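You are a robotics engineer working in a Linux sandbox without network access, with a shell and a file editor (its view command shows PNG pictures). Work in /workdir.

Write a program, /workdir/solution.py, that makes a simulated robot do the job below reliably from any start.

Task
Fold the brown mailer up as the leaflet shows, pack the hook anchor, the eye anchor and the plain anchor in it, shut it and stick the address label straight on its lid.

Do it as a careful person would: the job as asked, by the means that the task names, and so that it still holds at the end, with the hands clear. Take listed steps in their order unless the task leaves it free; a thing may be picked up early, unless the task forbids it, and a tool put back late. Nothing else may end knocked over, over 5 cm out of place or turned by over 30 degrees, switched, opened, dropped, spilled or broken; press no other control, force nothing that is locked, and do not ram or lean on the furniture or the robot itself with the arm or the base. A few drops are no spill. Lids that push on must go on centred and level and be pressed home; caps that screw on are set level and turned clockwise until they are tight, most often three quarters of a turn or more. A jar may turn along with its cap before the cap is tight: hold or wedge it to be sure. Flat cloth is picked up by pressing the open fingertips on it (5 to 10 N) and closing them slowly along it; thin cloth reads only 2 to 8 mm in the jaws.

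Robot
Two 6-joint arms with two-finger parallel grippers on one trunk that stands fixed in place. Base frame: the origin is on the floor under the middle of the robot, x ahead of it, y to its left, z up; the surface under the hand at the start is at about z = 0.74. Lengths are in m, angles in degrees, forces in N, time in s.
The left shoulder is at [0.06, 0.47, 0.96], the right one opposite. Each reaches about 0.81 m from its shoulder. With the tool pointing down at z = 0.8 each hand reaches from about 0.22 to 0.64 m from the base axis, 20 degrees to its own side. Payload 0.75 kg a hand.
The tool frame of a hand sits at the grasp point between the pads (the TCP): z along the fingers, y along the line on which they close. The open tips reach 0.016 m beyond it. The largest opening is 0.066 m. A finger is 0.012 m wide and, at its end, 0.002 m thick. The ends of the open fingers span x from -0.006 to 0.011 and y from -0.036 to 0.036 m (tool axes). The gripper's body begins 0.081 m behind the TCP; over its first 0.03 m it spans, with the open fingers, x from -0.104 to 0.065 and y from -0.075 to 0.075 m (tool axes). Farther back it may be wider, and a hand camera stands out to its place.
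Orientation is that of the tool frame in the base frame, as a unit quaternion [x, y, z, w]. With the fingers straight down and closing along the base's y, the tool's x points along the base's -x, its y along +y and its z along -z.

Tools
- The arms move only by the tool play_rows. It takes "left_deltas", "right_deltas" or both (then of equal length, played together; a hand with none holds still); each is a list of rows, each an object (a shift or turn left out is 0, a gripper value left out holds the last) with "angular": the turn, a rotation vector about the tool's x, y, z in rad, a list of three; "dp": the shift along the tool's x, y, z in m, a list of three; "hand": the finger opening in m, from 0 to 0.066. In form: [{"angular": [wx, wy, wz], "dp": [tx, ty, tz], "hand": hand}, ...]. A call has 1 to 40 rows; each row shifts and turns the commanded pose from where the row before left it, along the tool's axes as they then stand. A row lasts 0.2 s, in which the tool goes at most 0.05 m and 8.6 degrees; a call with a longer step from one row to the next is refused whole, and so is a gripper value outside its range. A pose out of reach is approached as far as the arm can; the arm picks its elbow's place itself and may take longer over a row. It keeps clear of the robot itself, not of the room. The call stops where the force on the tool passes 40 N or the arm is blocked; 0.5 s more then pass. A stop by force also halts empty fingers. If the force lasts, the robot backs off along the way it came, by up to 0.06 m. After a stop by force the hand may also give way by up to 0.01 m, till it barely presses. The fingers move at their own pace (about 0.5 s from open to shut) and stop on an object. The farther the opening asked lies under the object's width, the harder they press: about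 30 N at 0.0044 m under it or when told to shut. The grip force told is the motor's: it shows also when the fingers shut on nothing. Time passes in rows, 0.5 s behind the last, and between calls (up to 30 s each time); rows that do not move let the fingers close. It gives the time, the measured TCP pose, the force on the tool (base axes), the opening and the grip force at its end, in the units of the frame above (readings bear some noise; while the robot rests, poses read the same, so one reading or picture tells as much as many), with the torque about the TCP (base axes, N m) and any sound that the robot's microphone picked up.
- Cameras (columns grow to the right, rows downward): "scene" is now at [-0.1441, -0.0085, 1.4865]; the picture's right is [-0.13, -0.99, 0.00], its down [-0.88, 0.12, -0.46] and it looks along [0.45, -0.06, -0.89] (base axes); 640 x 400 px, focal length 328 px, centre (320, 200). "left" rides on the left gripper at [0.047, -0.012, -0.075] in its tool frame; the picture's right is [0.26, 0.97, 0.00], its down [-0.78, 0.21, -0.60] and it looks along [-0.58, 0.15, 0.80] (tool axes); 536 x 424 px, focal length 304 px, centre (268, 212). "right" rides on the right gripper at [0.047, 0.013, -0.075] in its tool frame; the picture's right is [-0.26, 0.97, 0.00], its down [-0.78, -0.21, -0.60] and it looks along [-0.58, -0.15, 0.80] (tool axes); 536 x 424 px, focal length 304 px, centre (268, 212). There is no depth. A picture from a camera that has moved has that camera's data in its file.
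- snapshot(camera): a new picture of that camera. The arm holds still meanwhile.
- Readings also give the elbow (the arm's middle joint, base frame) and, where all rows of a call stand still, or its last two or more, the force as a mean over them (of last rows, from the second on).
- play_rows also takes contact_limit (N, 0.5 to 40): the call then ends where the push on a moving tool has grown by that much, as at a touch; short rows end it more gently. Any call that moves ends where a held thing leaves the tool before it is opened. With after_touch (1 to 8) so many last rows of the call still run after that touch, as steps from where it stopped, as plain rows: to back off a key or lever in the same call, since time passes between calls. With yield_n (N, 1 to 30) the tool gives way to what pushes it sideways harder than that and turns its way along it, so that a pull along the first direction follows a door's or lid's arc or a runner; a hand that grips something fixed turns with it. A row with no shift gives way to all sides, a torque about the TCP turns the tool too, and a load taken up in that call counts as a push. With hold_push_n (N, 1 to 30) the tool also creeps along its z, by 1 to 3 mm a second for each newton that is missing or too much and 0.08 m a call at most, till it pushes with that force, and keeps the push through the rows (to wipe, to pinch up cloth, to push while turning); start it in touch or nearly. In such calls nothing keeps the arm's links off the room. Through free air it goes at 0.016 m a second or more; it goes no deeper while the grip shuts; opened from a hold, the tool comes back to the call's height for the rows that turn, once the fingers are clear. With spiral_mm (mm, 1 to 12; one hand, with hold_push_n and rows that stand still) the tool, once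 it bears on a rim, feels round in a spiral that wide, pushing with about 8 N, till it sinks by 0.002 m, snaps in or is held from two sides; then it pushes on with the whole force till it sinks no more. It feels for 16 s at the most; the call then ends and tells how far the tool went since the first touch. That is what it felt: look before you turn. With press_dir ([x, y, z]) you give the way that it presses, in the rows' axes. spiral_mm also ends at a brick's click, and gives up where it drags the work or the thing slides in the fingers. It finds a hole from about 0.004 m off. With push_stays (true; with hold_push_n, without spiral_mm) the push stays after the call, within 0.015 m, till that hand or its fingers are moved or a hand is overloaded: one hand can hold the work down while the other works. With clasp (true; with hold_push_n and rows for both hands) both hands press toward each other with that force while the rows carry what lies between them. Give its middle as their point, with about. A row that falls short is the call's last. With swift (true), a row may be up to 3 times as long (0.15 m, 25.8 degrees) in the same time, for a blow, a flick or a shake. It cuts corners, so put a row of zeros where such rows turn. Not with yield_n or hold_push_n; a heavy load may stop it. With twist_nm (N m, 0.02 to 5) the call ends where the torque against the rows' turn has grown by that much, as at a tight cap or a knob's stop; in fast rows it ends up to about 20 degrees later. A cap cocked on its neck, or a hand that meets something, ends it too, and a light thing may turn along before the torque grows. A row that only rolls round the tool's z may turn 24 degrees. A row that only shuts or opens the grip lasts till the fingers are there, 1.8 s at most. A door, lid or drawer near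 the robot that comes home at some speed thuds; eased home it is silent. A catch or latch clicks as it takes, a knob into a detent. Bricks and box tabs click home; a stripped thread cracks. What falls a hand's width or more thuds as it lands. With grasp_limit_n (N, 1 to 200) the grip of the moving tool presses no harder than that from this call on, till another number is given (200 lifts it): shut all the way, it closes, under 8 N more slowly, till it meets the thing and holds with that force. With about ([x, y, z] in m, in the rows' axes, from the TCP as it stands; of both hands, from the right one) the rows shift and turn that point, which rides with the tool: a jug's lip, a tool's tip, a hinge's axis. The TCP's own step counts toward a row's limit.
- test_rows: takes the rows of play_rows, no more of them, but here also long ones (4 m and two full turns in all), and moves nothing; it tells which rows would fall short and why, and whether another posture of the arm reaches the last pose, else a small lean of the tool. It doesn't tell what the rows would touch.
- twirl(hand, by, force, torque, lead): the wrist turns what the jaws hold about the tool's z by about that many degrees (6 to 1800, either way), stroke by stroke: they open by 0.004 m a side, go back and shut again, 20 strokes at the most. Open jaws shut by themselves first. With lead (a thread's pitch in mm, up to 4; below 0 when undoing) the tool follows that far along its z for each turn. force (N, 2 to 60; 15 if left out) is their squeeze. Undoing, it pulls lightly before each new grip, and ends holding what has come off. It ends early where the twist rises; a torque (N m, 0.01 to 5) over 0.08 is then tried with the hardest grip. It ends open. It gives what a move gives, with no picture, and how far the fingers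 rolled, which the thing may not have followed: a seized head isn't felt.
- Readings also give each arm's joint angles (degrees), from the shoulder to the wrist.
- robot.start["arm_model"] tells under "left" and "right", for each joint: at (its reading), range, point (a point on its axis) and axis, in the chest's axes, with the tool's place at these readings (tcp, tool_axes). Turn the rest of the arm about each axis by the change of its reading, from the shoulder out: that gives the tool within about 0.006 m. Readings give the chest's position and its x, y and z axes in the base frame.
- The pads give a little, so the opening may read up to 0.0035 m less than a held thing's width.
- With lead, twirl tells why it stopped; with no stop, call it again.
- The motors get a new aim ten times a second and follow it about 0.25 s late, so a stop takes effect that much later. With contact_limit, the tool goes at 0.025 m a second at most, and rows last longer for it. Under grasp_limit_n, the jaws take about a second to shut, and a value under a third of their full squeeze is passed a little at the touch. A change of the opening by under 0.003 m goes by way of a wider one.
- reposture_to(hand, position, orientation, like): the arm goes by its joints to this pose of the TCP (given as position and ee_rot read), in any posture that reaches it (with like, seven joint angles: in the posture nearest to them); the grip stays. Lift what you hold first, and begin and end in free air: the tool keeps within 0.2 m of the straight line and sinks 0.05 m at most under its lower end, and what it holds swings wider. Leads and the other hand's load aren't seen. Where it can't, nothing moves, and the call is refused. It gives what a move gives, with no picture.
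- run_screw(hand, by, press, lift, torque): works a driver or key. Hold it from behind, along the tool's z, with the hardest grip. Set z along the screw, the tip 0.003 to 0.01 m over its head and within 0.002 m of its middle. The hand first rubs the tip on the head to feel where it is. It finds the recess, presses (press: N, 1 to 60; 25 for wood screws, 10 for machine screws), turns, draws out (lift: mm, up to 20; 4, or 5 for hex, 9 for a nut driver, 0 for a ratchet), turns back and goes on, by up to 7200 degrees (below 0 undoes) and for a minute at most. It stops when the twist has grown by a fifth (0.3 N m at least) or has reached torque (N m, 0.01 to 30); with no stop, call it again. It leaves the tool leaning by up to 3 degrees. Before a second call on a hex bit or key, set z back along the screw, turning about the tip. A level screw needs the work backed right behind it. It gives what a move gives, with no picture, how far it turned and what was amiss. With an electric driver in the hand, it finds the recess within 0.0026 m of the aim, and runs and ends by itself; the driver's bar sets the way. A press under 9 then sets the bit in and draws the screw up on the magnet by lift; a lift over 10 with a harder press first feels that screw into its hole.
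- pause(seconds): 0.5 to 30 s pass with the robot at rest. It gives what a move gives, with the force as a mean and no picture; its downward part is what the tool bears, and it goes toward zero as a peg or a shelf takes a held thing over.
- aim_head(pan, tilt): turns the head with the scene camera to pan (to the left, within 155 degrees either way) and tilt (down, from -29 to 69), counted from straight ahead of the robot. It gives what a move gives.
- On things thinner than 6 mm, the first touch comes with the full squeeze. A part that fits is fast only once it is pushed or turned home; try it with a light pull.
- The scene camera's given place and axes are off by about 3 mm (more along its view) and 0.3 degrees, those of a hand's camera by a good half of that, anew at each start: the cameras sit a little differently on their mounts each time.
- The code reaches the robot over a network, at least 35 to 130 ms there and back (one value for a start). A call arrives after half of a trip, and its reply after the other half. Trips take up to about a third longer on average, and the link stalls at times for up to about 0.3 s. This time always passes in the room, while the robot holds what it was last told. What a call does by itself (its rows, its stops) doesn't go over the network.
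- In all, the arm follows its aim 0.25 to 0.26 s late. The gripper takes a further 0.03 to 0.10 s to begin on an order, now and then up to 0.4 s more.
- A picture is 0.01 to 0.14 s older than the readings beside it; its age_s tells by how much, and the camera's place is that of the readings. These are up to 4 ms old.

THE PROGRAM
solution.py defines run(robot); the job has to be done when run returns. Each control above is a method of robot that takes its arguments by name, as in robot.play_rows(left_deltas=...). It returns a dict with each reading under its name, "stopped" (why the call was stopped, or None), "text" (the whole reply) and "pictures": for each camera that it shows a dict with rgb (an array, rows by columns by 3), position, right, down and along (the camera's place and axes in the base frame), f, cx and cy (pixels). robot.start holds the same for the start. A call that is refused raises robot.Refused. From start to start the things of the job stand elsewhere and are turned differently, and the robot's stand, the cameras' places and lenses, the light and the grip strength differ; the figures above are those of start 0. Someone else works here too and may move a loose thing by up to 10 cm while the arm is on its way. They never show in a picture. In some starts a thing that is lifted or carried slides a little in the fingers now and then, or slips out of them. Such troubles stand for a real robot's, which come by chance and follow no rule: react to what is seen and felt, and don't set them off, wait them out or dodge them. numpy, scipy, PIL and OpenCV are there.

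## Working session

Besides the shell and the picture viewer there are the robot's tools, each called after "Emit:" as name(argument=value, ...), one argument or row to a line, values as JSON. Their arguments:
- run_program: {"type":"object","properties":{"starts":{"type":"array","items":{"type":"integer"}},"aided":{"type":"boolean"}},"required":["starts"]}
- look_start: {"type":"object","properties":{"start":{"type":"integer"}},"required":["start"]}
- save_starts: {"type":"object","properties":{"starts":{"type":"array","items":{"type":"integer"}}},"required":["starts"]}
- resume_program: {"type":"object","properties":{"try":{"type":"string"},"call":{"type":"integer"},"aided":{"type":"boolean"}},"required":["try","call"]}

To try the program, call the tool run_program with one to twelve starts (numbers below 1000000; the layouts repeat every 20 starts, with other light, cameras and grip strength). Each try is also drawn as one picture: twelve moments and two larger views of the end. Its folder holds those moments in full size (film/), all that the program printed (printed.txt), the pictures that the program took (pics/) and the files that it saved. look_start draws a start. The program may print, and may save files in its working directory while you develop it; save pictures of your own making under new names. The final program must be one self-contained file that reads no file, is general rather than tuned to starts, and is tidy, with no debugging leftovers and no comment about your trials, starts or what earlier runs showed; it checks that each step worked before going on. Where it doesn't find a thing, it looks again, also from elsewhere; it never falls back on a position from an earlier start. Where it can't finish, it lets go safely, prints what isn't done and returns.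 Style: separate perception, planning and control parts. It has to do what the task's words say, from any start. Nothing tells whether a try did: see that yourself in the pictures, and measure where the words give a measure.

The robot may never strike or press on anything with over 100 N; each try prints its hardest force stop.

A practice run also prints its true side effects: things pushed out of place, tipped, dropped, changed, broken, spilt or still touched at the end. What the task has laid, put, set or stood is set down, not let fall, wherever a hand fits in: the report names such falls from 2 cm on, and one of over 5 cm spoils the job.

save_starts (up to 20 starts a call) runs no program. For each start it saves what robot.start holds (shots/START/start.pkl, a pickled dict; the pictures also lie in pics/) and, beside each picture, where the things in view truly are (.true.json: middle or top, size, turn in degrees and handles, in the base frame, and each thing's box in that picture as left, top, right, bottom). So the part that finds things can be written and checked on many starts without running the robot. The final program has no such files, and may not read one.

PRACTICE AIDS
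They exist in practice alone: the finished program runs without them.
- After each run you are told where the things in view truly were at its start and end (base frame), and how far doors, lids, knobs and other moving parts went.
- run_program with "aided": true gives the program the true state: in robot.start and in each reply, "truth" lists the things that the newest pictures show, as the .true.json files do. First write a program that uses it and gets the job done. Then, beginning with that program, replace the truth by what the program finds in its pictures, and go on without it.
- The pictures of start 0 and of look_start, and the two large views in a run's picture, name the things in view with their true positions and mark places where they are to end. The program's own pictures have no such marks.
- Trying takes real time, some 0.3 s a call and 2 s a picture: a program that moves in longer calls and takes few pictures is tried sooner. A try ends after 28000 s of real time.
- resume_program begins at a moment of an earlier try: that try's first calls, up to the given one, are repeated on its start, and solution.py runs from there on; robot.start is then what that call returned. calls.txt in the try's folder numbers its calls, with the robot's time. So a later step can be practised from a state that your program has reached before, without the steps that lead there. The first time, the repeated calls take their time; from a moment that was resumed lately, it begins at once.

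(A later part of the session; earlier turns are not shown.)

```bash
cd /workdir; cat src/e_job.py
```

```text
CAMERAS = {**HAND, SCENE: 'scene'}
GAZES = ((0, 58), (20, 52), (-20, 52), (0, 45))     # the head's pan and tilt


class Eyes:
    """Takes the pictures, and keeps up to date what is known of the things and the arms."""

    def __init__(self, arms):
        self.arms, self.belief = arms, Belief()
        self.tray = self.feeder = self.gaze = None
        self.has_mailer = False
        self.gauged = set()

    def picture(self, side):
        """A new view, and the reading from which its camera's true pose follows."""
        reply = self.arms.robot.snapshot(camera=CAMERAS[side])
        view = View(reply['pictures'][CAMERAS[side]])
        if side != SCENE and side not in self.gauged:
            self.belief.mount[side] = measure_mount(view, side)
            self.gauged.add(side)
        return view, view.pose if side == SCENE else self.arms.arm[side].q

    def view(self, side):
        """A new view with its camera's true pose."""
        view, reading = self.picture(side)
        view.pose = self.belief.camera(side, reading)
        return view

    def look(self, side):
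        """Finds the mailer about where it is believed to be."""
        view, reading = self.picture(side)
        if not self.belief.see(view, side, reading):
            self.belief.doubt(10, 4)
            if not self.belief.see(view, side, reading):
                raise Failed('the mailer does not look as expected')
        for hand, arm in self.arms.arm.items():
            arm.calibrate(self.belief.offsets(hand))
        self.arms.frame = self.belief.place

    def gazes(self):
        """Turns the head to one gaze after the other."""
        for gaze in GAZES:
            if gaze != self.gaze:
                self.arms.take(self.arms.robot.aim_head(pan=gaze[0], tilt=gaze[1]))
                self.gaze = gaze
            yield gaze

    def survey(self):
        """Finds the mailer, the tray and the feeder anew with the scene camera."""
        mailer, tray, feeder = False, None, None
        for _ in self.gazes():
            view, reading = self.picture(SCENE)
            if self.has_mailer:
                mailer = mailer or self.belief.search(view, self.belief.place, 130, 40)
            else:
                mailer = mailer or self.belief.search(view, on_table(370, -20), 180, 180)
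            view.pose = self.belief.camera(SCENE, reading)
            tray, feeder = tray or find_tray(view), feeder or find_feeder(view)
            self.tray, self.feeder = tray or self.tray, feeder or self.feeder
            if mailer and self.tray and self.feeder:
                self.has_mailer, self.arms.frame = True, self.belief.place
                return
        raise Failed('the mailer, the tray or the label is not to be seen')

    def obstacles(self):
        return [self.tray, Block(self.tray.pose, self.tray.half - 25, 36),
                Block(self.feeder @ planar(31, 0), vec(71, 60), FEEDER_TOP + 2)]

    def anchor(self, anchor):
        """Finds an anchor with the scene camera: in the tray, or else on the table."""
        mailer = Block(self.belief.place, vec(62, 104), 60)
        for _ in self.gazes():
            view = self.view(SCENE)
            for around, reach, shun in ((self.tray.pose @ planar(0, 0, 0, 16), 100, [mailer]),
                                        (on_table(400, -200, 0, 9), 200, [mailer, self.tray])):
                score, pose = find_anchor(view, anchor, around, reach, shun)
                if score > 0.2:
                    return pose
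        raise Failed(f'the {anchor.name} anchor is not to be seen')


def require(condition, complaint):
    if not condition:
        raise Failed(complaint)


class Hands:
    """Plays plans, with a look at the mailer before the fingers come close."""

    def __init__(self, arms, eyes):
        self.arms, self.eyes = arms, eyes

    def play(self, part, *plans, **options):
        """Plays one part of the plans together."""
        options.setdefault('learn', part in ('hover', 'near'))
        require(self.arms.play({plan.side: getattr(plan, part) for plan in plans}, **options),
                'a hand was stopped on its way')

    def swing_points(self, side):
        """Places in free air beside the mailer, where a wrist may turn over."""
        x, y, _ = self.eyes.belief.place.p
        return [self.arms.frame.inv(vec(x + dx, y + side * dy, TABLE + height))
                for height in (180, 230) for dy in (240, 300, 190) for dx in (-10, -60, -110, 40)]

    def prepare(self, plan):
        """Brings an arm into a posture from which it can go straight to a plan's start."""
        arms, side, first = self.arms, plan.side, stations(plan)[0][0]
        if arms.can_go(side, first, wrist=plan.wrist):
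            return
        points = self.swing_points(side)
        entry = next((arms.frame @ Pose(p, first.R) for p in points if reachable(
            side, plan.wrist, [arms.frame @ Pose(p, first.R), arms.frame @ first], 3)), None)
        require(entry, f'the {HAND[side]} arm cannot reach its work')
        now = arms.goal(side)
        if np.linalg.norm(now.p - points[0]) > 30 and side * (now.p - points[0]) @ V < 30:
            out = next((p for p in points if arms.can_go(side, Pose(p, now.R))), None)
            require(out is not None and arms.move(side, Way(out)), f'the {HAND[side]} arm is stuck')
        arms.turn_over(side, postures(side, entry)[plan.wrist])

    def hover(self, *plans, **options):
        for plan in plans:
            self.prepare(plan)
        self.play('hover', *plans, **options)

    def look(self, *plans):
        for plan in plans:
            self.eyes.look(plan.side)

    def approach(self, *plans):
        self.hover(*plans)
        self.look(*plans)
        self.play('near', *plans)

    def work(self, *plans):
        self.approach(*plans)
        self.play('work', *plans)

    def holds(self, side, least, most=OPEN):
        return least < self.arms.arm[side].width < most

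    def let_go(self):
        """Takes both hands off whatever they press or pinch, and backs them out of the work."""
        self.arms.frame = WORLD
        for side, arm in self.arms.arm.items():
            pose = arm.pose
            if pose.p[2] < TABLE + 240 and abs(pose.p[1] - self.eyes.belief.place.p[1]) < 330:
                gap = min(max(arm.width, arm.gap) + 12, OPEN)
                self.arms.move(side, Way(gap=gap, force=0 * Z), Way(), grasp_limit_n=200)
                ways = [Pose(backed(pose, back) + up * Z, pose.R) for back, up in ((40, 5), (40, 70))]
                for way in ways:
                    if self.arms.can_go(side, way):
                        self.arms.move(side, Way(way.p, speed=15))

    def park(self):
        self.arms.frame = WORLD
        self.hover(*map(plan_park, HAND), learn=False)


# ======================================================================================
# The job
# ======================================================================================

class Job:
    TRIES = 3

    def __init__(self, robot):
        self.arms = Arms(robot)
        self.eyes = Eyes(self.arms)
        self.hands = Hands(self.arms, self.eyes)
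        self.belief = self.eyes.belief
        self.rolled = []

    def steps(self):
        return [('gauge the arms', self.gauge),
                *[(f'raise the {WALLS[end]} wall', partial(self.raise_wall, end)) for end in WALLS],
                *[(f'{what} on the {HAND[side]}', partial(step, side)) for side in (RIGHT, LEFT)
                  for what, step in (('fold the ears in', self.fold_ears), ('roll the side', self.roll_side))],
                ('seat the sides', self.seat_sides),
                *[(f'pack the {anchor.name} anchor', partial(self.pack, anchor)) for anchor in ANCHORS],
                ('bend the wings', self.bend_wings), ('bend the flap', self.bend_flap),
                ('square the wings', self.square_wings), ('shut the lid', self.shut_lid),
                ('stick the label on', self.stick_label), ('smooth the label', self.smooth_label)]

    def attempt(self, name, step):
        """Does a step, beginning anew where it goes wrong; tells whether it is done."""
        for _ in range(self.TRIES):
            try:
                self.hands.park()
                self.eyes.survey()
                step()
                return True
            except (Failed, self.arms.robot.Refused) as trouble:
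                print(f'Trying to {name}: {trouble}.')
                self.hands.let_go()
        return False

    def angle(self, name):
        return self.belief.angles[name]

    def expect(self, *creases):
        for crease in creases:
            self.belief.expect(*crease)

    def gauge(self):
        for plans in zip(*map(plan_views, HAND)):
            x, y, _ = np.clip(self.belief.place.p, (300, -40, 0), (380, 10, 0))
            self.arms.frame = on_table(x, y)
            self.hands.hover(*plans)
            self.hands.look(*plans)

    def bring(self, wish, plans):
        """Slides the mailer to where there is room and reach for the plans."""
        for stroke in range(8):
            here, angles, obstacles = self.belief.place, self.belief.angles, self.eyes.obstacles()
            site = choose_site(here, wish, angles, plans, obstacles, 2 + stroke)
            if site is None:
                return
            route = choose_route(here, site, angles, obstacles)
            self.slide([pose for pose in route[1:] if abs(wrap(pose.yaw - here.yaw)) < 42])
        raise Failed('the mailer does not come to its place')

    def slide(self, route):
        def plans():
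            place = self.belief.place
            path = [planar(*(place.inv @ pose).p[:2], pose.yaw - place.yaw) for pose in route]
            if self.rolled:
                return [plan_carry(self.rolled[0], path)]
            if self.angle('front') > 30:
                return [plan_drag(side, path) for side in HAND]
            return [plan_drag(side, path, planar(0, 0, -place.yaw)) for side in HAND]

        self.hands.hover(*plans())
        self.hands.look(*plans())
        moves = plans()
        for part in ('near', 'work', 'leave'):
            self.hands.play(part, *moves)
        self.belief.put(route[-1], 8, 4)
        self.hands.park()
        self.eyes.survey()

    def nip(self, plan, crease):
        """Bends a flat edge up far enough for a finger to get under it."""
        self.hands.approach(plan)
        self.hands.play('work', plan, grasp_limit_n=6)
        self.hands.play('leave', plan, grasp_limit_n=200)
        self.expect((crease, 11, 8))
        self.hands.look(plan)
        require(self.angle(crease) > 5, 'the edge did not come up')

    def raise_wall(self, end):
        hands, wall, ear = self.hands, WALLS[end], ('ear', end, RIGHT)
        holds = {FRONT: [plan_hold(LEFT, 25, 30, 35, V)],
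                 BACK: [plan_hold(LEFT, 5, 20, 20, V), plan_hold(LEFT, -20, 204, 10, V)]}[end]
        nip, scoop, swing = plan_ear_nip(end), plan_ear_scoop(end), plan_wall(end)
        later = [plan_ear_nip(BACK), plan_ear_scoop(BACK), plan_wall(BACK)] if end == FRONT else []
        self.bring(on_table(340, 15, 5), [*holds, nip, scoop, swing, *later])
        self.nip(nip, ear)
        hands.prepare(scoop)
        hands.play('hover', scoop._replace(hover=scoop.hover[:1]))
        hands.work(holds[0])
        hands.work(scoop)
        require(hands.holds(RIGHT, 0.9), 'the ear is not in the fingers')
        hands.play('near', swing, learn=False)
        for hold, next_hold in zip(holds, holds[1:]):
            hands.play('leave', hold)
            hands.play('hover', next_hold)
            for part in ('near', 'work'):
                hands.play(part, next_hold)
        hands.play('work', swing)
        self.arms.wait(6)
        hands.play('leave', swing)
        self.expect((wall, 86, 10), (ear, 0, 10), (('ear', end, LEFT), -10, 10))
        if end == BACK:
            self.expect(*[(name, 0, 5) for name in ('lid', 'flap', ('wing', LEFT), ('wing', RIGHT))])
        hands.play('leave', holds[-1])
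        hands.look(swing, holds[-1])
        require(abs(self.angle(wall) - 88) < 18, 'the wall does not stand')

    def fold_ears(self, side):
        hands, hold = self.hands, plan_side_hold(side)
        nip, sweeps = plan_side_nip(side), {end: plan_ear(end, side) for end in (BACK, FRONT)}
        wish = {RIGHT: on_table(345, 40, 5), LEFT: on_table(355, -90, -5)}[side]
        later = [plan_side_scoop(side), plan_side_roll(side)] if not self.rolled else []
        self.bring(wish, [hold, nip, *sweeps.values(), *later])
        self.nip(nip, ('inner', side))
        hands.work(hold)
        for end, sweep_in in sweeps.items():
            hands.work(sweep_in)
            self.arms.wait(12)
            hands.play('leave', sweep_in)
            self.expect((('ear', end, side), 88, 12), (WALLS[end], self.angle(WALLS[end]), 4))
            hands.look(sweep_in)
            require(self.angle(('ear', end, side)) > 70, 'an ear sprang back')
        hands.play('leave', hold)

    def roll_side(self, side):
        hands, hold = self.hands, plan_side_hold(side)
        scoop, roll = plan_side_scoop(side), plan_side_roll(side)
        wish = {RIGHT: on_table(345, 40, 5), LEFT: on_table(350, -95, -5)}[side]
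        self.bring(wish, [hold, scoop, roll])
        hands.work(hold)
        hands.work(scoop)
        hands.play('leave', scoop)
        self.expect((('outer', side), 39, 12), (('top', side), 0, 5), (('inner', side), 15, 8))
        hands.approach(roll)
        require(self.angle(('outer', side)) > 22, 'the side did not come up')
        hands.play('work', roll)
        hands.play('leave', roll)
        self.expect((('outer', side), 90, 2), (('top', side), 80, 8), (('inner', side), 100, 8),
                    *[(('ear', end, side), 90, 0) for end in WALLS], *[(wall, 88, 3) for wall in WALLS.values()])
        hands.look(roll)
        self.rolled.append(side)
        hands.play('leave', hold)

    def lid_tilt(self):
        return self.angle('back') + self.angle('lid') - 90

    def come_to_packing_place(self):
        plans = [*[plan(side, -6) for side in HAND for plan in (plan_wing_bend, plan_wing_squeeze)],
                 *map(plan_seat, HAND), plan_flap(-6), plan_shut(-6), plan_put(ANCHORS[0], -U, LEFT)]
        self.bring(on_table(390, -25), plans)

    def seat_sides(self):
        self.come_to_packing_place()
        plans = [plan_seat(side) for side in HAND]
        self.hands.work(*plans)
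        self.hands.play('leave', *plans)
        for side in HAND:
            self.expect((('outer', side), 90, 0), (('top', side), 86, 0), (('inner', side), 94, 0))

    def pack(self, anchor):
        arms, eyes, hands = self.arms, self.eyes, self.hands
        self.come_to_packing_place()

        def packing(pose):
            height = pose.p[2] - TABLE
            arms.frame = pose @ planar(0, 0, 0, -height)
            plans = choose_packing(anchor, arms.frame, height, self.belief.place, self.belief.angles)
            require(plans, 'the anchor is out of reach')
            return plans

        pose = eyes.anchor(anchor)
        hands.hover(packing(pose)[0])
        score, pose = find_anchor(eyes.view(RIGHT), anchor, pose, 45)
        require(score > 0.4, 'the anchor is not where it was')
        pick, put = packing(pose)
        hands.hover(pick)
        hands.play('near', pick)
        hands.play('work', pick)
        hands.play('leave', pick, carrying=True)
        require(hands.holds(RIGHT, 8, 20), 'the anchor is not in the fingers')
        arms.frame = self.belief.place
        hands.play('hover', put, carrying=True)
        hands.look(put)
        hands.play('near', put, carrying=True)
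        hands.play('work', put, carrying=True)
        hands.play('leave', put)

    def bend_wings(self):
        self.come_to_packing_place()
        self.hands.hover(*[plan_wing_bend(side, self.lid_tilt()) for side in HAND])
        for side in HAND:
            self.eyes.look(side)
        plans = [plan_wing_bend(side, self.lid_tilt()) for side in HAND]
        for part in ('near', 'work', 'leave'):
            self.hands.play(part, *plans)
        self.expect(*[(('wing', side), 58, 12) for side in HAND], ('lid', self.angle('lid'), 5))
        self.belief.doubt(5, 2)
        self.hands.look(*plans)

    def bend_flap(self):
        plan = plan_flap(self.lid_tilt())
        self.hands.work(plan)
        self.hands.play('leave', plan)
        self.expect(('flap', 60, 12), ('lid', self.angle('lid'), 5))
        self.belief.doubt(5, 2)
        self.hands.look(plan)

    def square_wings(self):
        plans = [plan_wing_squeeze(side, self.lid_tilt()) for side in HAND]
        self.hands.work(*plans)
        self.hands.play('leave', *plans)
        self.expect(*[(('wing', side), 99, 10) for side in HAND], ('lid', self.angle('lid'), 5))
        self.belief.doubt(5, 2)
        self.hands.look(*plans)

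    def shut_lid(self):
        plan = plan_shut(self.lid_tilt())
        self.hands.work(plan)
        self.arms.wait(10)
        self.hands.play('leave', plan)
        self.expect(('back', 90, 0), ('lid', 90, 5), ('flap', 90, 0), *[(('wing', side), 90, 0) for side in HAND])
        self.belief.doubt(5, 2)
        self.hands.look(plan)

    def stick_label(self):
        arms, eyes, hands = self.arms, self.eyes, self.hands
        show, watch = plan_show()
        peel, tack = plan_peel(), plan_tack()
        arms.frame = eyes.feeder
        hands.hover(peel)
        arms.frame = find_feeder(eyes.view(LEFT), eyes.feeder, 30, 18)
        require(arms.frame, 'the label is not where it was')
        for part in ('near', 'work', 'leave'):
            hands.play(part, peel)
        arms.frame = self.belief.place
        hands.hover(watch)
        hands.look(watch)
        hands.play('hover', show, carrying=True)
        tips = arms.arm[LEFT].pose.p
        hanging = Pose(tips, arms.frame.R @ turn(V, LABEL_DIP)) @ planar(LABEL_AHEAD, 0)
        found = find_label(eyes.view(RIGHT), [hanging], 20, 24)
        require(found, 'the label is not in the fingers')
        lay = plan_lay(hanging.inv @ found)
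        for part in ('hover', 'near', 'work'):
            hands.play(part, lay, carrying=True)
        hands.hover(tack)
        hands.play('near', tack)
        hands.play('work', tack)
        hands.play('leave', lay)
        hands.play('leave', tack)

    def smooth_label(self):
        plan = plan_smooth()
        self.hands.work(plan)
        self.hands.play('leave', plan)


def run(robot):
    job = Job(robot)
    steps_left = job.steps()
    while steps_left and job.attempt(*steps_left[0]):
        steps_left.pop(0)
    if steps_left:
        print('Not done:', '; '.join(name for name, _ in steps_left))
    job.hands.park()
```

```bash
cd /workdir; cat src/b_percept.py
```

```text
# ======================================================================================
# Perception: pictures, and the mailer in them
# ======================================================================================

class View:
    """A picture with its camera, whose pose is in the base frame."""

    def __init__(self, picture):
        axes = np.column_stack([picture[key] for key in ('right', 'down', 'along')])
        self.pose = Pose(1000 * vec(*picture['position']), Rotation.from_matrix(axes).as_matrix())
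        self.f, self.centre = picture['f'], vec(picture['cx'], picture['cy']) - 0.5
        self.rgb = np.asarray(picture['rgb'])[..., :3].astype(np.float32)
        log = np.log(self.rgb + 6)
        self.light = log.mean(2)
        self.warmth = log[..., 0] - log[..., 2]
        smooth, tint = (cv2.GaussianBlur(x, (0, 0), 1) for x in (self.rgb, self.warmth))
        dark = smooth.max(2) < 75
        black = dark & (tint < np.percentile(tint[dark], 35) + 0.3) if dark.any() else dark
        black = cv2.morphologyEx(black.astype(np.uint8), cv2.MORPH_OPEN, np.ones((4, 4)))
        self.robot = cv2.dilate(black, np.ones((7, 7))).astype(np.float32)

    def pixels(self, points):
        """Pixels of points given in the camera's frame."""
        return points[..., :2] / np.maximum(points[..., 2:], 1) * self.f + self.centre

    def project(self, points):
        return self.pixels(self.pose.inv(points))

    def rays(self, pixels):
        pixels = np.asarray(pixels, float)
        rays = np.concatenate([(pixels - self.centre) / self.f, np.ones_like(pixels[..., :1])], -1)
        return rays @ self.pose.R.T

    def cast(self, pixels, height):
        """Where the rays through pixels meet a level plane."""
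        rays = self.rays(pixels)
        return self.pose.p + rays * (height - self.pose.p[2]) / rays[..., 2:]

    @staticmethod
    def sample(image, pixels, outside=np.nan):
        flat = pixels.reshape(len(pixels), -1, 2).astype(np.float32)
        values = cv2.remap(np.asarray(image, np.float32), flat[..., 0], flat[..., 1],
                           cv2.INTER_LINEAR, borderValue=(outside,) * 4)
        return values.reshape(pixels.shape[:-1] + image.shape[2:])


def build_marks():
    """The lines of each panel: (start, end, whether it is the panel's crease)."""
    marks = {name: [] for name in PANELS}
    for name, panel in PANELS.items():
        creases = [other for key, other in PANELS.items() if name in (key, other.parent)
                   and other.parent is not None]
        outline = np.c_[panel.outline, np.full(len(panel.outline), CARD / 2)]
        if np.cross(outline, np.roll(outline, -1, 0))[:, 2].sum() < 0:
            outline = outline[::-1]
        for a, b in zip(outline, np.roll(outline, -1, 0)):
            on = [c for c in creases
                  if np.abs(np.cross(np.array([a, b]) - c.point, c.axis)).max() < 0.1]
            if not on or on[0] is panel:
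                marks[name].append((a, b, bool(on)))
    return marks


MARKS = build_marks()


def within(outline, points, margin):
    """Which points lie inside a convex outline, or within margin of it."""
    hull = cv2.convexHull(outline.astype(np.float32))[:, 0]
    sides = np.roll(hull, -1, 0) - hull
    normals = sides[:, ::-1] * [1, -1] / np.linalg.norm(sides, axis=1, keepdims=True)
    return ((points[:, None, :2] - hull) * normals).sum(2).max(1) < margin


class Sketch:
    """Short pieces of the mailer's lines that a camera sees; `seen` is the mailer's pose
    in the camera's frame."""

    def __init__(self, view, seen, angles, panels=NAMES):
        self.pitch = np.clip(7000 / np.linalg.norm(seen.p), 8, 14)
        eye, places = seen.inv.p, fold(angles)
        rows = [row for name in panels for mark in MARKS[name]
                for row in self.cut(view, seen @ places[name], name, angles.get(name, 0), *mark)]
        self.count = len(rows)
        if rows:
            self.owner, self.beside, self.flat, self.along, self.scored = map(np.array, zip(*rows))
            shown = ~self.hidden(self.place(self.flat, angles), eye, places)
            for key in ('owner', 'beside', 'flat', 'along', 'scored'):
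                setattr(self, key, getattr(self, key)[shown])
            self.count = int(shown.sum())

    def cut(self, view, seen, name, angle, a, b, crease):
        """The pieces of one line, moved out to where it shows on the thick card."""
        along, sight = unit(b - a), seen.inv.p - (a + b) / 2
        outward, offset = np.cross(along, Z), np.sign(sight[2]) * Z
        if crease and angle > 12:
            inside = turn(PANELS[name].axis, -angle / 2) @ Z
            hollow = min(sight[2], sight @ turn(PANELS[name].axis, -angle) @ Z) > 0
            offset = inside / max(cos(angle / 2), 0.5) if hollow else -1.2 * inside
        elif abs(sight[2]) < 0.08 * np.linalg.norm(sight) and sight @ outward < 0:
            return []
        dense = np.linspace(a, b, int(np.linalg.norm(b - a)) + 2) + CARD / 2 * offset
        local = seen(dense)
        pixels = view.pixels(local)
        walked = np.r_[0, np.cumsum(np.linalg.norm(np.diff(pixels, axis=0), axis=1))]
        count = min(int(walked[-1] / self.pitch + 0.6), len(dense))
        middles = np.searchsorted(walked, (np.arange(count) + 0.5) * walked[-1] / max(count, 1))
        beside = NAMES.index(PANELS[name].parent if crease else name)
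        return [(NAMES.index(name), beside, dense[i], along, crease and angle <= 12)
                for i in np.unique(middles)
                if local[i, 2] > 30 and (np.abs(pixels[i] / view.centre - 1) < 1).all()]

    def hidden(self, points, eye, places):
        result = np.zeros(len(points), bool)
        for index, name in enumerate(NAMES):
            p, e = (places[name].inv(x) - CARD / 2 * Z for x in (points, eye))
            crosses = (p[:, 2] * e[2] < 0) & (self.owner != index) & (self.beside != index)
            p = p[crosses]
            result[crosses] |= within(PANELS[name].outline,
                                      p + (e - p) * p[:, 2:] / (p[:, 2:] - e[2]), 1.5)
        return result

    def place(self, flat, angles):
        points, places = np.empty_like(flat), fold(angles)
        for index in np.unique(self.owner):
            points[self.owner == index] = places[NAMES[index]](flat[self.owner == index])
        return points


def saturated(x):
    return x ** 2 / (1 + x ** 2)


class Probes(Sketch):
    """A sketch with the lines that the picture shows within `reach` pixels of each piece."""

    MOST_LINES = 10

    def __init__(self, view, seen, angles, reach, panels=NAMES):
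        super().__init__(view, seen, angles, panels)
        self.view = view
        if not self.count:
            return

        def pixels(flat):
            return view.pixels(seen(self.place(flat, angles)))

        self.origin = pixels(self.flat)
        tangent = pixels(self.flat + 0.5 * self.along) - self.origin
        tangent /= np.linalg.norm(tangent, axis=1, keepdims=True)
        self.normal = tangent @ [[0, 1], [-1, 0]]
        outward = pixels(self.flat + np.cross(self.along, Z)) - self.origin
        self.normal *= np.where((outward * self.normal).sum(1) < 0, -1, 1)[:, None]
        rim = pixels(self.flat * [1, 1, -1] + CARD * Z) - self.origin
        shows_rim = ((rim * self.normal).sum(1) > 1.5) & (self.owner == self.beside)
        self.noise = np.hypot(0.8, 0.6 * view.f / seen(self.place(self.flat, angles))[:, 2])
        self.across = np.arange(-reach - 6, reach + 6.1, 0.5)
        grid = (self.origin[:, None, None] + self.across[:, None, None] * self.normal[:, None, None]
                + np.linspace(-0.43, 0.43, 7)[:, None] * self.pitch * tangent[:, None, None])
        self.free = ndimage.minimum_filter1d(view.sample(view.robot, grid, 1).max(2) < 0.5, 5, 1)
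        strength = self.respond(grid, shows_rim) * self.free
        best = np.argsort(-strength, 1)[:, :self.MOST_LINES]
        self.offsets, self.strength = self.across[best], np.take_along_axis(strength, best, 1)

    def respond(self, grid, shows_rim):
        """0 to 1 across each piece: how much it looks like a scored line, or like an edge."""
        light, warmth = (self.view.sample(image, grid, 0).mean(2)
                         for image in (self.view.light, self.view.warmth))
        scale = self.pitch / 14
        line = (ndimage.gaussian_filter1d(light, 7 * scale, 1)
                - ndimage.gaussian_filter1d(light, 2 * scale, 1))
        step, tint = (ndimage.gaussian_filter1d(x, 2.2 * scale, 1, order=1) for x in (light, warmth))
        step = np.where(shows_rim[:, None] & (step > 0), 0, step)
        raw = np.where(self.scored[:, None], line / 0.02, np.hypot(step / 0.012, tint / 0.010))
        return ((raw == ndimage.maximum_filter1d(raw, 5, 1)) & (raw > 0.3)) * saturated(raw)

    def shifts(self, seen, angles):
        """How far each piece lies from where it was probed, across its line."""
        pixels = self.view.pixels(seen(self.place(self.flat, angles)))
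        return ((pixels - self.origin) * self.normal).sum(1)

    def nearness(self, shifts, spread):
        return self.strength * np.exp(-0.5 * ((self.offsets - shifts[..., None]) / spread[:, None]) ** 2)

    def scores(self, shifts, slack=1.2):
        """How well each piece lies on a line; NaN where the picture can't tell."""
        index = np.clip(np.searchsorted(self.across, shifts), 0, len(self.across) - 1)
        return np.where(self.free[np.arange(self.count), index],
                        self.nearness(shifts, slack * self.noise).max(-1), np.nan)


def nudged(pose, x):
    """A pose shifted by x[:3] and turned by x[3:6] in its own axes."""
    return pose @ Pose(x[:3], from_rotvec(np.radians(x[3:6])))


def slope(function, x, h=0.01):
    base = function(x)
    return np.column_stack([(function(x + h * e) - base) / h for e in np.eye(len(x))])


CHANCE = 0.3        # the score of a piece that lies anywhere
Fit = namedtuple('Fit', 'x information score pieces merit')


def found(fit):
    return fit.score > 0.55 and fit.merit > 5


def track(view, seen, angles, prior, loose=(), panels=NAMES):
    """Fits the mailer to a picture: a nudge of `seen`, then changes of the loose creases.

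    `prior` is the covariance of these. Many guesses drawn from it are let settle on the
    lines near them; the best one is probed anew."""
    def state(x):
        changed = {name: angles.get(name, 0) + d for name, d in zip(loose, x[6:])}
        return nudged(seen, x), {**angles, **changed}

    x, stiffness, random = np.zeros(len(prior)), np.linalg.inv(prior), np.random.default_rng(0)
    for reach, count, share in ((60, 150, 1.2), (20, 40, 0.3), (6, 1, 0)):
        probes = Probes(view, *state(x), reach, panels)
        if probes.count < 6:
            return Fit(x, 0 * prior, 0, 0, 0)
        J = slope(lambda y: probes.shifts(*state(y)), x)
        guesses = x + random.multivariate_normal(0 * x, share ** 2 * prior, count)
        guesses[0] = x
        for blur in np.geomspace(reach / 7, 0.3, 9):
            spread = np.hypot(blur, probes.noise)
            near = probes.nearness((guesses - x) @ J.T, spread)
            total = near.sum(2)
            aim = (near * probes.offsets).sum(2) / np.maximum(total, 1e-9) + J @ x
            weighted = J.T * (total / (total + 0.15) / (1.3 * spread) ** 2)[:, None]
            information = weighted @ J
            guesses = np.linalg.solve(information + stiffness, weighted @ aim[..., None])[..., 0]
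        scores = probes.scores((guesses - x) @ J.T)
        merits = np.nansum(scores - CHANCE, 1) - 0.4 * (guesses @ stiffness * guesses).sum(1)
        best = np.argmax(merits)
        x = guesses[best]
    pieces = int(np.isfinite(scores[best]).sum())
    return Fit(x, information[best], np.nansum(scores[best]) / max(pieces, 1), pieces, merits[best])


def scan(view, seen, angles, name, panels):
    """The angle at which a crease puts these panels best on the picture's lines, or None."""
    merits = {}
    for angle in range(-15, 146, 5):
        probes = Probes(view, seen, {**angles, name: angle}, 10, panels)
        if probes.count:
            scores = probes.scores(np.zeros(probes.count), 2)
            merits[angle] = np.nansum(scores - 1.4 * CHANCE)
    best = max(merits, key=merits.get, default=None)
    return best if merits and merits[best] > 1.2 else None


def line_maps(view, count):
    """For `count` directions, how near each pixel is to a line that runs that way."""
    maps = []
    y, x = np.mgrid[-7:8, -7:8]
    for angle in np.arange(count) * 180 / count:
        along, across = x * cos(angle) + y * sin(angle), y * cos(angle) - x * sin(angle)
        narrow, wide = (np.exp(-(along / 3) ** 2 / 2 - (across / s) ** 2 / 2) for s in (0.7, 2))
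        narrow, wide = narrow / narrow.sum(), wide / wide.sum()
        line = cv2.filter2D(view.light, -1, wide - narrow)
        step = cv2.filter2D(view.light, -1, narrow * across)
        maps.append(saturated(np.hypot(np.maximum(line, 0) / 0.015, step / 0.025)))
    maps = np.array(maps)
    maps = np.maximum(maps - maps.mean(0), 0)
    maps = [cv2.GaussianBlur(cv2.dilate(m, np.ones((3, 3))), (0, 0), 0.8) for m in maps]
    return [(m - cv2.GaussianBlur(m, (0, 0), 6)) * (1 - view.robot) for m in maps]


def sweep(view, around, angles, reach, spin, panels, count=4):
    """The likeliest places of the mailer within `reach` mm and `spin` degrees of one."""
    maps, rated = line_maps(view, 12), []
    shifts = np.mgrid[-reach:reach + 1:8, -reach:reach + 1:8, 0:1].reshape(3, -1).T
    for yaw in np.arange(-spin, spin + 1, 5):
        place = around @ planar(0, 0, yaw)
        sketch = Sketch(view, view.pose.inv @ place, angles, panels)
        points = place(sketch.place(sketch.flat, angles))
        tangent = (view.project(place(sketch.place(sketch.flat + sketch.along, angles)))
                   - view.project(points))
        ways = np.round(atan2(tangent[:, 1], tangent[:, 0]) / 180 * len(maps)) % len(maps)
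        total = sum(view.sample(maps[int(way)], view.project(shifts[:, None] + points[ways == way]),
                                0).sum(1) for way in np.unique(ways))
        rated.append((total.max(), Pose(place.p + shifts[np.argmax(total)], place.R)))
    return [place for _, place in sorted(rated, key=lambda item: -item[0])[:count]]


def nominal_mount(side):
    """A hand camera's pose from the fingertips."""
    axes = [[0.2563 * side, 0.9666, 0], [-0.7754, 0.2059 * side, -0.597],
            [-0.577, 0.1528 * side, 0.8023]]
    return Pose(vec(43.6, -12.45 * side, -91.5), Rotation.from_matrix(np.transpose(axes)).as_matrix())


FINGER_OUTLINE = np.array([[6.8, 40.4, -11.5], [5.1, 32.9, 0.5], [-4.95, 32.6, -0.2],
                           [-9.65, 33.95, -12.2]])


def measure_mount(view, side):
    """Where a hand camera truly sits, from the outline of the open fingertips."""
    nominal = nominal_mount(side)
    light = cv2.GaussianBlur(np.exp(view.light), (0, 0), 1.2)

    def misfit(shift):
        total = 0
        for flip in (1, -1):
            corners = view.pixels(Pose(nominal.p + shift, nominal.R).inv(FINGER_OUTLINE * [1, flip, 1]))
            for a, b in zip(corners, corners[1:]):
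                normal = unit(b - a) @ [[0, 1], [-1, 0]]
                normal *= np.sign((a - corners.mean(0)) @ normal)
                line = np.linspace(a, b, 9)[1:-1]
                outer, inner = view.sample(light, np.array([line + normal, line - normal]), 0)
                total += np.mean(outer - inner)
        return 0.2 * shift @ shift - total

    guesses = np.mgrid[-3:4:1.5, -3:4:1.5, -3:4:3].reshape(3, -1).T
    best = minimize(misfit, min(guesses, key=misfit) + 0.3, method='Powell', options={'xtol': 0.01})
    return Pose(nominal.p + best.x, nominal.R)


UNKNOWN = 90


class Belief:
    """A Kalman filter over both arms' joint offsets, the mailer's place (x, y, z, yaw) and
    the error of the scene camera's pose; and the angles of the mailer's creases."""

    OFFSETS = {LEFT: slice(0, 6), RIGHT: slice(6, 12), SCENE: slice(16, 22)}

    def __init__(self):
        self.x = np.r_[np.zeros(14), TABLE, np.zeros(7)]
        self.P = np.diag(np.r_[[0.6, 0.6, 0.6, 2.5, 2, 3] * 2, 0, 0, 2, 0, 3, 3, 5, [0.3] * 3] ** 2)
        self.mount = {side: nominal_mount(side) for side in HAND}
        self.angles = dict.fromkeys(NAMES, 0.0)
        self.doubts = dict.fromkeys(NAMES, 0.0)

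    def offsets(self, side):
        return self.x[self.OFFSETS[side]].copy()

    @staticmethod
    def place_of(x):
        return Pose(x[12:15].copy(), turn(Z, x[15]))

    @property
    def place(self):
        return self.place_of(self.x)

    def put(self, pose, shift, spin):
        """The mailer is about at this pose, give or take so many mm and degrees."""
        self.x[[12, 13, 15]] = pose.p[0], pose.p[1], pose.yaw
        self.P[[12, 13, 15], [12, 13, 15]] += vec(shift, shift, spin) ** 2

    def doubt(self, shift, spin):
        self.put(self.place, shift, spin)

    def camera(self, side, reading, x=None):
        """A camera's true pose, from its arm's joint angles or the scene camera's read pose."""
        offsets = (self.x if x is None else x)[self.OFFSETS[side]]
        if side == SCENE:
            return nudged(reading, offsets)
        return forward(side, reading + offsets) @ self.mount[side]

    def expect(self, name, angle, doubt):
        """A crease is about at this angle; with a doubt of UNKNOWN it may be anywhere."""
        self.angles[name], self.doubts[name] = angle, doubt

    def known(self):
        """The panels whose places are known."""
        return [name for name in NAMES if all(self.doubts[n] < UNKNOWN for n in lineage(name))]

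    def see(self, view, side, reading):
        """Takes in a picture; tells whether the mailer is found in it."""
        if not self.fit(view, side, reading):
            return False
        seen, before = self.camera(side, reading).inv @ self.place, self.known()
        for name in NAMES:
            if self.doubts[name] == UNKNOWN and PANELS[name].parent in self.known():
                self.doubts[name] = 4
                angle = scan(view, seen, self.angles, name,
                             [other for other in self.known() if name in lineage(other)])
                self.expect(name, *((self.angles[name], UNKNOWN) if angle is None else (angle, 4)))
        return self.known() == before or self.fit(view, side, reading)

    def fit(self, view, side, reading):
        loose = [name for name in self.known() if self.doubts[name] > 1]
        P = self.P.copy()
        if side != SCENE:
            joints = np.arange(len(P))[self.OFFSETS[side]]
            P[joints, joints] += vec(0.05, 0.06, 0.06, 0.15, 0.12, 0.15) ** 2
        seen = self.camera(side, reading).inv @ self.place

        def nudge(x):
            change = seen.inv @ self.camera(side, reading, x).inv @ self.place_of(x)
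            return np.r_[change.p, np.degrees(rotvec(change.R))]

        H = slope(nudge, self.x)
        prior = np.diag(np.r_[np.zeros(6), [self.doubts[name] for name in loose]] ** 2)
        prior[:6, :6] = H @ P @ H.T + np.diag([0.1] * 3 + [0.01] * 3)
        fit = track(view, seen, self.angles, prior, loose, self.known())
        if not found(fit):
            return False
        gain = P @ H.T @ np.linalg.inv(prior[:6, :6])
        after = np.linalg.inv(np.linalg.inv(prior) + fit.information)
        self.x = self.x + gain @ fit.x[:6]
        self.P = P - gain @ (prior - after)[:6, :6] @ gain.T
        for name, change, variance in zip(loose, fit.x[6:], np.diag(after)[6:]):
            self.expect(name, self.angles[name] + change, np.sqrt(variance))
        return True

    def search(self, view, around, reach, spin):
        """Looks for the mailer all around a pose, in the scene camera's picture."""
        reading, view.pose = view.pose, self.camera(SCENE, view.pose)
        fits = [(track(view, view.pose.inv @ place, self.angles, np.diag(vec(6, 6, 2, 0.3, 0.3, 3) ** 2),
                       panels=self.known()), place)
                for place in sweep(view, around, self.angles, reach, spin, self.known())]
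        fit, place = max(fits, key=lambda pair: pair[0].merit)
        view.pose = reading
        if not found(fit):
            return False
        self.put(nudged(place, fit.x), 8, 3)
        return self.see(view, SCENE, reading)
```

```bash
cd /workdir; cat src/b_things.py; cat pr.sh; ./pr.sh 055 | cut -c1-260
```

```text
# ======================================================================================
# Perception: the tray, the anchors and the label
# ======================================================================================

def ramp(x, low, high):
    return np.clip((x - low) / (high - low), 0, 1).astype(np.float32)


class Colours:
    """How much each pixel looks like one material or another, with the wood as reference."""

    def __init__(self, view):
        log = np.log(cv2.GaussianBlur(view.rgb, (0, 0), 0.6) + 6)
        warmth, green, light = log @ [1, 0, -1], log @ [-0.65, 1, -0.35], log @ [0, 1, 0]
        wood = (warmth > 0.2) & (warmth < 0.85) & (light > np.log(70)) & (np.abs(green) < 0.08)
        wood = wood if wood.any() else light > 0
        warmth, green, light = (x - np.median(x[wood]) for x in (warmth, green, light))
        neutral = ramp(-warmth, 0.15, 0.35) * (1 - ramp(-warmth, 1.1, 1.3))
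        self.orange = ramp(warmth, 0.25, 0.45) * ramp(-green, 0.02, 0.07)
        self.brass = ramp(green, -0.09, 0.1) * ramp(warmth, -0.3, -0.1) * ramp(light, -1.8, -1.4)
        self.silver = neutral * ramp(light, -0.85, -0.55)
        self.white = neutral * ramp(light, -0.15, 0.15)
        self.dark = neutral * ramp(-light, 0.2, 0.5)


def block(x, y, x0, x1, half):
    return (x > x0) & (x < x1) & (np.abs(y) < half)


def bolt(x, y):
    """An anchor without ring, about the point where it is gripped; its head lies along x."""
    return block(x, y, -33, 27, 7) | block(x, y, 27, 38, 10) | block(x, y, 38, 48, 5)


def ringed_bolt(x, y):
    return bolt(x, y) | (np.abs(np.hypot(x - 65, y) - 14.5) < 4)


def label(x, y):
    """The label about its middle; its free end on the feeder lies along -x."""
    return block(x, y, -40, 40, 27.5)


def feeder_top(x, y):
    return block(x, y, -16, 102, 60)


Anchor = namedtuple('Anchor', 'name metal shape length')
ANCHORS = (Anchor('hook', 'brass', ringed_bolt, 116), Anchor('eye', 'silver', ringed_bolt, 116),
           Anchor('plain', 'silver', bolt, 80))
GRIP = 33.0             # from an anchor's tip to where it is gripped
FEEDER_TOP, TRAY_RIM = 75.0, 16.0


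def pattern(shape, step, ground=None):
    """Weights on a grid: 1 in all on a shape, -1 in all on its ground or else around it."""
    cells = np.arange(-round(120 / step), round(120 / step) + 1) * step
    x, y = np.meshgrid(cells, cells, indexing='ij')
    on = shape(x, y)
    distance = ndimage.distance_transform_edt(~on) * step
    off = ground(x, y) & ~on if ground else (distance > 0) & (distance < 7)
    weights = on / on.sum() - off / off.sum()
    rows, columns = (np.flatnonzero(weights.any(axis)) for axis in (1, 0))
    return (weights[rows[0]:rows[-1] + 1, columns[0]:columns[-1] + 1].astype(np.float32),
            cells[[rows[0], columns[0]]])


def match(view, evidence, weights, around, reach, turns, step):
    """The best fit of a pattern in the plane of `around`, and its score."""
    weights, corner = weights
    slack, best = int(reach / step), (-np.inf, around)
    cells = [corner[k] + step * np.arange(-slack, weights.shape[k] + slack) for k in (0, 1)]
    grid = np.stack(np.meshgrid(*cells, [0], indexing='ij'), -1)[:, :, 0]
    for angle in turns:
        frame = around @ planar(0, 0, angle)
        image = view.sample(evidence, view.project(frame(grid)), 0)
        _, score, _, (j, i) = cv2.minMaxLoc(cv2.matchTemplate(image, weights, cv2.TM_CCORR))
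        if score > best[0]:
            best = score, Pose(frame(step * vec(i - slack, j - slack, 0)), frame.R)
    return best


def spot(view, evidence, shape, around, reach, spin, ground=None):
    """Finds a flat shape within `reach` mm and `spin` degrees of a pose: (score, pose)."""
    _, rough = match(view, evidence, pattern(shape, 3, ground), around, reach,
                     np.arange(-spin, spin + 1, 6), 3)
    return match(view, evidence, pattern(shape, 0.75, ground), rough, 5, np.arange(-6, 6.1, 0.75), 0.75)


def find_tray(view):
    """The block that the tray takes up."""
    orange = cv2.morphologyEx((Colours(view).orange > 0.5).astype(np.uint8), cv2.MORPH_CLOSE,
                              np.ones((5, 5)))
    outlines, _ = cv2.findContours(orange, cv2.RETR_EXTERNAL, cv2.CHAIN_APPROX_SIMPLE)
    if not outlines:
        return None
    corners = view.cast(max(outlines, key=cv2.contourArea)[:, 0], TABLE + 12)[:, :2]
    middle, size, yaw = cv2.minAreaRect(corners.astype(np.float32))
    if min(size) < 140 or max(size) > 280:
        return None
    return Block(on_table(*middle, yaw), vec(*size) / 2, TRAY_RIM)


def find_feeder(view, around=on_table(420, 0, 0, FEEDER_TOP), reach=450, spin=180):
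    """The pose of the label on its feeder."""
    colours = Colours(view)
    score, pose = spot(view, colours.white - colours.dark, label, around, reach, spin, feeder_top)
    return pose if score > 1.2 else None


def find_anchor(view, anchor, around, reach, shun=()):
    """How sure an anchor is, and its pose: on the level of `around`, not in a shunned block."""
    evidence = getattr(Colours(view), anchor.metal)
    width = int(42 * view.f / np.linalg.norm(around.p - view.pose.p))
    evidence = cv2.morphologyEx(evidence, cv2.MORPH_TOPHAT, np.ones((width, width)))
    points = view.cast(np.indices(evidence.shape)[::-1].transpose(1, 2, 0), around.p[2])
    allowed = np.linalg.norm(points - around.p, axis=2) < reach + 85
    for place in shun:
        allowed &= place.distance(points) > 0
    score, pose = spot(view, evidence * allowed, anchor.shape, around, reach, 180)
    return score, spot(view, evidence, bolt, pose, 3, 6)[1]


def find_label(view, planes, reach, spin):
    """The label's pose in the one of these planes where it fits best; None if in none."""
    white = Colours(view).white
    score, pose = max((spot(view, white, label, plane, reach, spin) for plane in planes),
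                      key=lambda found: found[0])
    return pose if score > 0.55 else None
#!/bin/bash
# pr.sh run [grep pattern]
for d in /workdir/runs/$1*; do echo "=== $d"; grep -v '^ *$' $d/printed.txt | grep -E "${2:-.}" | cut -c1-${3:-200}; done
=== /workdir/runs/055_start10
## 0 gauge the arms t=0
3 search ok 0.83/134 err(4.3,-1.8,0.1,0.1) at(461,-1,-145) 9s
5 left ok 0.68/134 err(2.3,4.4,0.4,-0.0) at(461,-1,-145)
6 right ok 0.67/143 err(0.2,5.0,0.7,0.2) at(461,-1,-145)
8 left ok 0.71/142 err(-0.0,4.9,0.6,0.1) at(461,-1,-145)
9 right ok 0.58/144 err(0.6,4.1,-0.2,-0.2) at(461,-1,-145)
11 left ok 0.67/97 err(0.4,4.3,-0.3,-0.2) at(461,-1,-145)
12 right ok 0.66/149 err(0.5,4.3,-0.4,-0.3) at(461,-1,-145)
## 12 raise the front wall t=27
13   hover park:1718 l(329,426,1001) e(-1.4,6.4,0.7) F(-0,-0,-5) w66.0 r(326,-417,1003) e(-4.4,3.1,2.7) F(-2,1,-6) w66.0
14 search ok 0.84/133 err(0.7,4.0,-0.4,-0.1) at(461,-1,-145) 3s
16 left ok 0.69/117 err(0.5,4.3,-0.2,-0.4) at(461,-1,-145)
17 right ok 0.66/131 err(0.9,4.5,-0.4,-0.4) at(461,-1,-145)
18   near raise_wall:1818 l(-45,-65,12) e(0.2,0.9,-2.7) F(1,-1,3) w0.0 r(45,69,12) e(0.0,3.4,-2.7) F(-2,0,3) w0.0
20   work raise_wall:1818 l(143,-177,5) e(6.8,-1.8,2.0) F(3,3,5) w0.0 r(110,-13,3) e(-5.3,2.9,0.3) F(-9,-3,3) w0.0
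22   hover raise_wall:1818 l(331,427,1001) e(1.1,6.7,1.3) F(1,-0,-4) w65.9 r(327,-417,1006) e(-3.1,2.8,5.7) F(-2,-0,-5) w66.1
23 search ok 0.80/95 err(2.7,3.1,-0.3,0.3) at(337,23,-116) 3s
25 left ok 0.71/111 err(2.3,2.9,-0.4,0.3) at(337,23,-116)
26 right ok 0.62/126 err(2.3,3.4,-0.5,0.3) at(337,23,-116)
27   near raise_wall:1818 l(-73,-34,14) e(-0.6,1.1,-0.8) F(2,2,4) w0.0 r(73,38,15) e(1.0,3.5,0.0) F(-2,0,4) w0.0
28   work raise_wall:1818 l(-15,-118,5) e(1.4,-5.8,1.7) F(-1,-7,12) w0.0 r(44,42,4) e(-0.8,6.6,0.8) F(1,-0,6) w0.0
30   hover raise_wall:1818 l(330,423,999) e(0.2,3.4,-0.7) F(-3,-0,-5) w66.1 r(327,-418,1005) e(-2.5,2.1,5.1) F(-0,1,-5) w65.5
31 search ok 0.81/86 err(2.7,3.1,-0.5,0.4) at(313,32,-97) 3s
33 left ok 0.72/108 err(2.4,2.6,-0.7,0.4) at(313,32,-97)
34 right ok 0.61/112 err(2.4,2.5,-0.7,0.3) at(313,32,-97)
35   near raise_wall:1818 l(-81,-10,16) e(-1.1,-0.5,0.7) F(1,1,3) w0.2 r(81,8,16) e(1.8,-0.9,1.3) F(-2,1,3) w0.0
  !! 36  ["left hand out of reach, approached as far as the arm can: row 23 (row 23: the arm would meet the robot's body; short by 0.004 m and 0.0 degrees)"]
36   work raise_wall:1818 l(-41,-76,5) e(-2.2,-0.2,2.0) F(-1,6,5) w0.2 r(67,50,4) e(-0.6,6.5,1.0) F(12,-8,12) w0.0
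39 search ok 0.81/92 err(4.1,2.8,-0.7,-0.2) at(310,22,-87) 4s
40   hover raise_wall:1818 l(-80,-7,92) e(0.3,-11.3,-0.7) F(-7,-4,1) w65.6 r(79,5,92) e(-0.9,8.7,-0.5) F(7,-6,1) w65.9
41 left ok 0.70/111 err(3.7,2.5,-0.8,-0.1) at(310,22,-87)
42 right ok 0.63/112 err(3.8,2.3,-0.8,-0.1) at(310,22,-87)
43   near raise_wall:1818 l(-81,2,13) e(-1.0,-1.9,-2.2) F(1,-0,4) w0.0 r(77,2,16) e(-2.8,5.8,0.8) F(-2,2,2) w0.0
  !! 44  ["left hand out of reach, approached as far as the arm can: row 21 (row 21: the arm would meet the robot's body; short by 0.005 m and 0.0 degrees)"]
44   work raise_wall:1818 l(-58,-75,5) e(2.0,-11.7,2.1) F(2,5,2) w0.0 r(70,42,4) e(2.0,8.0,1.1) F(10,-10,9) w0.0
46   hover raise_wall:1818 l(334,423,1004) e(4.3,3.0,4.0) F(-4,0,-4) w65.7 r(315,-420,994) e(-14.6,0.3,-5.7) F(0,0,-4) w65.9
47 search ok 0.81/91 err(4.4,1.4,-0.8,-0.6) at(310,20,-78) 4s
48   hover raise_wall:1818 l(-76,1,98) e(2.8,-15.3,4.5) F(-6,-3,2) w65.7 r(77,-3,97) e(-1.8,13.3,4.0) F(6,-7,1) w65.9
49 left ok 0.70/116 err(4.3,1.1,-0.8,-0.6) at(310,20,-78)
50 right ok 0.65/120 err(4.2,1.1,-0.9,-0.6) at(310,20,-78)
51   near raise_wall:1818 l(-79,12,15) e(-0.2,-4.3,-0.4) F(2,1,3) w0.0 r(77,-12,17) e(-1.6,3.7,1.6) F(-1,1,4) w0.0
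  !! 52  ["left hand out of reach, approached as far as the arm can: row 21 (row 21: the arm would meet the robot's body; short by 0.004 m and 0.0 degrees)"]
52   work raise_wall:1818 l(-68,-71,5) e(-0.8,-17.6,2.4) F(-8,-0,3) w0.0 r(75,33,4) e(2.9,7.0,0.9) F(7,-11,10) w0.0
54   hover raise_wall:1818 l(337,425,1000) e(6.9,5.1,-0.2) F(1,-1,-5) w66.0 r(305,-418,984) e(0.0,0.0,0.0) F(-1,2,-4) w66.2
Trying to raise the front wall: a hand was stopped on its way.
55   hover park:1718 l(337,425,1000) e(6.9,5.4,0.4) F(-1,-1,-4) w66.0 r(330,-422,1005) e(0.2,-2.0,5.2) F(-7,-2,-4) w66.2
56 search ok 0.80/103 err(4.0,0.9,-0.9,0.3) at(325,27,-72) 2s
57   hover raise_wall:1818 l(-67,11,91) e(8.8,-14.5,-1.8) F(-8,-3,2) w66.0 r(97,-11,94) e(0.0,0.0,0.0) F(5,-7,2) w66.2
Trying to raise the front wall: a hand was stopped on its way.
64   hover park:1718 l(334,424,1002) e(4.4,4.2,1.6) F(-0,-1,-5) w66.0 r(311,-412,988) e(-18.9,8.1,-11.8) F(7,2,3) w66.2
65 search ok 0.81/103 err(4.0,0.6,-0.9,0.2) at(325,27,-72) 3s
66   hover raise_wall:1818 l(-73,11,93) e(3.4,-14.1,0.0) F(-8,-3,1) w66.0 r(72,-26,92) e(-4.4,-0.6,-0.6) F(5,-8,2) w66.2
67 left ok 0.70/118 err(3.8,0.7,-0.9,0.3) at(325,27,-72)
68 right ok 0.63/135 err(3.7,0.6,-0.9,0.3) at(325,27,-72)
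69   near raise_wall:1818 l(-77,18,14) e(-0.6,-7.2,-1.4) F(1,2,4) w0.0 r(74,-20,15) e(-2.4,5.2,0.4) F(-2,2,3) w0.0
70   work raise_wall:1818 l(-68,-69,5) e(0.3,-8.7,1.9) F(-4,-1,2) w0.0 r(83,6,4) e(3.6,5.8,1.4) F(1,-3,6) w0.0
72   hover raise_wall:1818 l(341,434,999) e(10.7,14.4,-1.4) F(-0,0,-4) w65.7 r(309,-413,985) e(0.0,0.0,0.0) F(0,1,-4) w66.2
Trying to raise the front wall: a hand was stopped on its way.
73   hover _run_module_as_main:203 l(341,435,999) e(10.9,14.6,-0.9) F(-1,-1,-4) w65.7 r(330,-421,1003) e(0.1,-0.9,3.1) F(-6,-2,-4) w66.2
END 73 step 1/17 t=186 ['raise the front wall x3 FAILED']
=== /workdir/runs/055_start19
## 0 gauge the arms t=0
3 search ok 0.70/100 err(-1.5,4.9,0.2,-0.6) at(255,-74,-5) 9s
5 left ok 0.71/124 err(0.1,-2.1,0.3,-0.6) at(255,-74,-5)
6 right ok 0.74/154 err(-3.1,3.1,-0.2,-1.1) at(255,-74,-5)
8 left ok 0.66/155 err(-2.3,-0.7,0.9,-0.8) at(255,-74,-5)
9 right ok 0.60/105 err(-3.0,1.4,-0.5,-1.2) at(255,-74,-5)
11 left ok 0.70/78 err(-3.3,0.9,-0.2,-1.1) at(255,-74,-5)
12 right ok 0.73/110 err(-3.7,1.4,0.1,-1.2) at(255,-74,-5)
## 12 raise the front wall t=27
14 search ok 0.70/99 err(-3.7,1.4,0.1,-0.9) at(255,-74,-5) 4s
16 left ok 0.69/167 err(-3.1,0.1,0.3,-0.9) at(255,-74,-5)
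17 right ok 0.70/155 err(-4.4,0.0,0.1,-1.1) at(255,-74,-5)
18   near raise_wall:1818 l(-8,82,15) e(0.8,2.6,-0.0) F(-0,-2,3) w0.1 r(8,-81,16) e(-0.8,-1.7,0.6) F(1,2,4) w0.1
19   work raise_wall:1818 l(58,172,5) e(2.4,-1.7,2.5) F(-3,4,8) w0.1 r(113,16,6) e(10.2,-5.6,3.3) F(4,0,11) w0.1
22 search ok 0.80/127 err(-4.0,-1.6,0.1,0.0) at(347,5,-4) 3s
24 left ok 0.71/164 err(-4.0,-2.2,0.2,-0.2) at(347,5,-4)
25 right ok 0.71/152 err(-3.5,-1.7,-0.1,-0.2) at(347,5,-4)
26   near raise_wall:1818 l(-7,81,15) e(-1.0,1.6,-0.2) F(1,-2,5) w0.1 r(4,-81,16) e(-1.6,-1.3,1.0) F(2,3,3) w0.0
27   work raise_wall:1818 l(-33,88,5) e(2.1,0.3,2.1) F(1,1,10) w0.1 r(8,-69,5) e(5.2,-1.5,2.0) F(2,2,10) w0.0
30 search ok 0.78/129 err(-2.5,-1.1,-0.1,-0.8) at(335,14,2) 3s
32 right ok 0.81/147 err(-2.6,0.1,0.2,-0.9) at(335,14,2)
33   near raise_wall:1819 r(-76,-117,10) e(3.5,1.0,0.6) F(-2,-7,4) w65.9
  !! 34  ["right hand out of reach, approached as far as the arm can: row 1 (row 1: the arm would meet the robot's body; short by 0.012 m and 1.0 degrees)"]
35   work raise_wall:1819 r(-76,-116,10) e(3.5,-3.5,-8.0) F(-3,-7,3) w55.0
Trying to raise the front wall: a hand was stopped on its way.
41 search ok 0.76/129 err(-2.9,-0.6,0.2,-0.7) at(335,14,2) 4s
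43 right ok 0.78/146 err(-3.1,0.1,0.4,-0.9) at(335,14,2)
44   near raise_wall:1819 r(-80,-118,10) e(0.4,0.4,0.5) F(-3,-8,3) w66.2
  !! 45  ["right hand out of reach, approached as far as the arm can: row 4 (row 4: the arm would meet the robot's body; short by 0.008 m and 1.0 degrees)"]
46   work raise_wall:1819 r(-79,-117,9) e(0.8,-4.5,-8.4) F(-3,-8,3) w54.1
Trying to raise the front wall: a hand was stopped on its way.
52 search ok 0.77/129 err(-3.0,-0.1,0.3,-0.8) at(335,14,2) 4s
54 right ok 0.80/142 err(-2.9,0.1,0.4,-0.9) at(335,14,2)
55   near raise_wall:1819 r(-78,-119,11) e(2.2,-0.5,1.0) F(-3,-7,3) w66.0
  !! 56  ["right hand out of reach, approached as far as the arm can: row 1 (row 1: the arm would meet the robot's body; short by 0.004 m and 0.0 degrees)"]
57   work raise_wall:1819 r(-77,-119,8) e(2.7,-6.0,-9.4) F(-3,-7,2) w54.0
Trying to raise the front wall: a hand was stopped on its way.
END 62 step 1/17 t=163 ['raise the front wall x3 FAILED']
```

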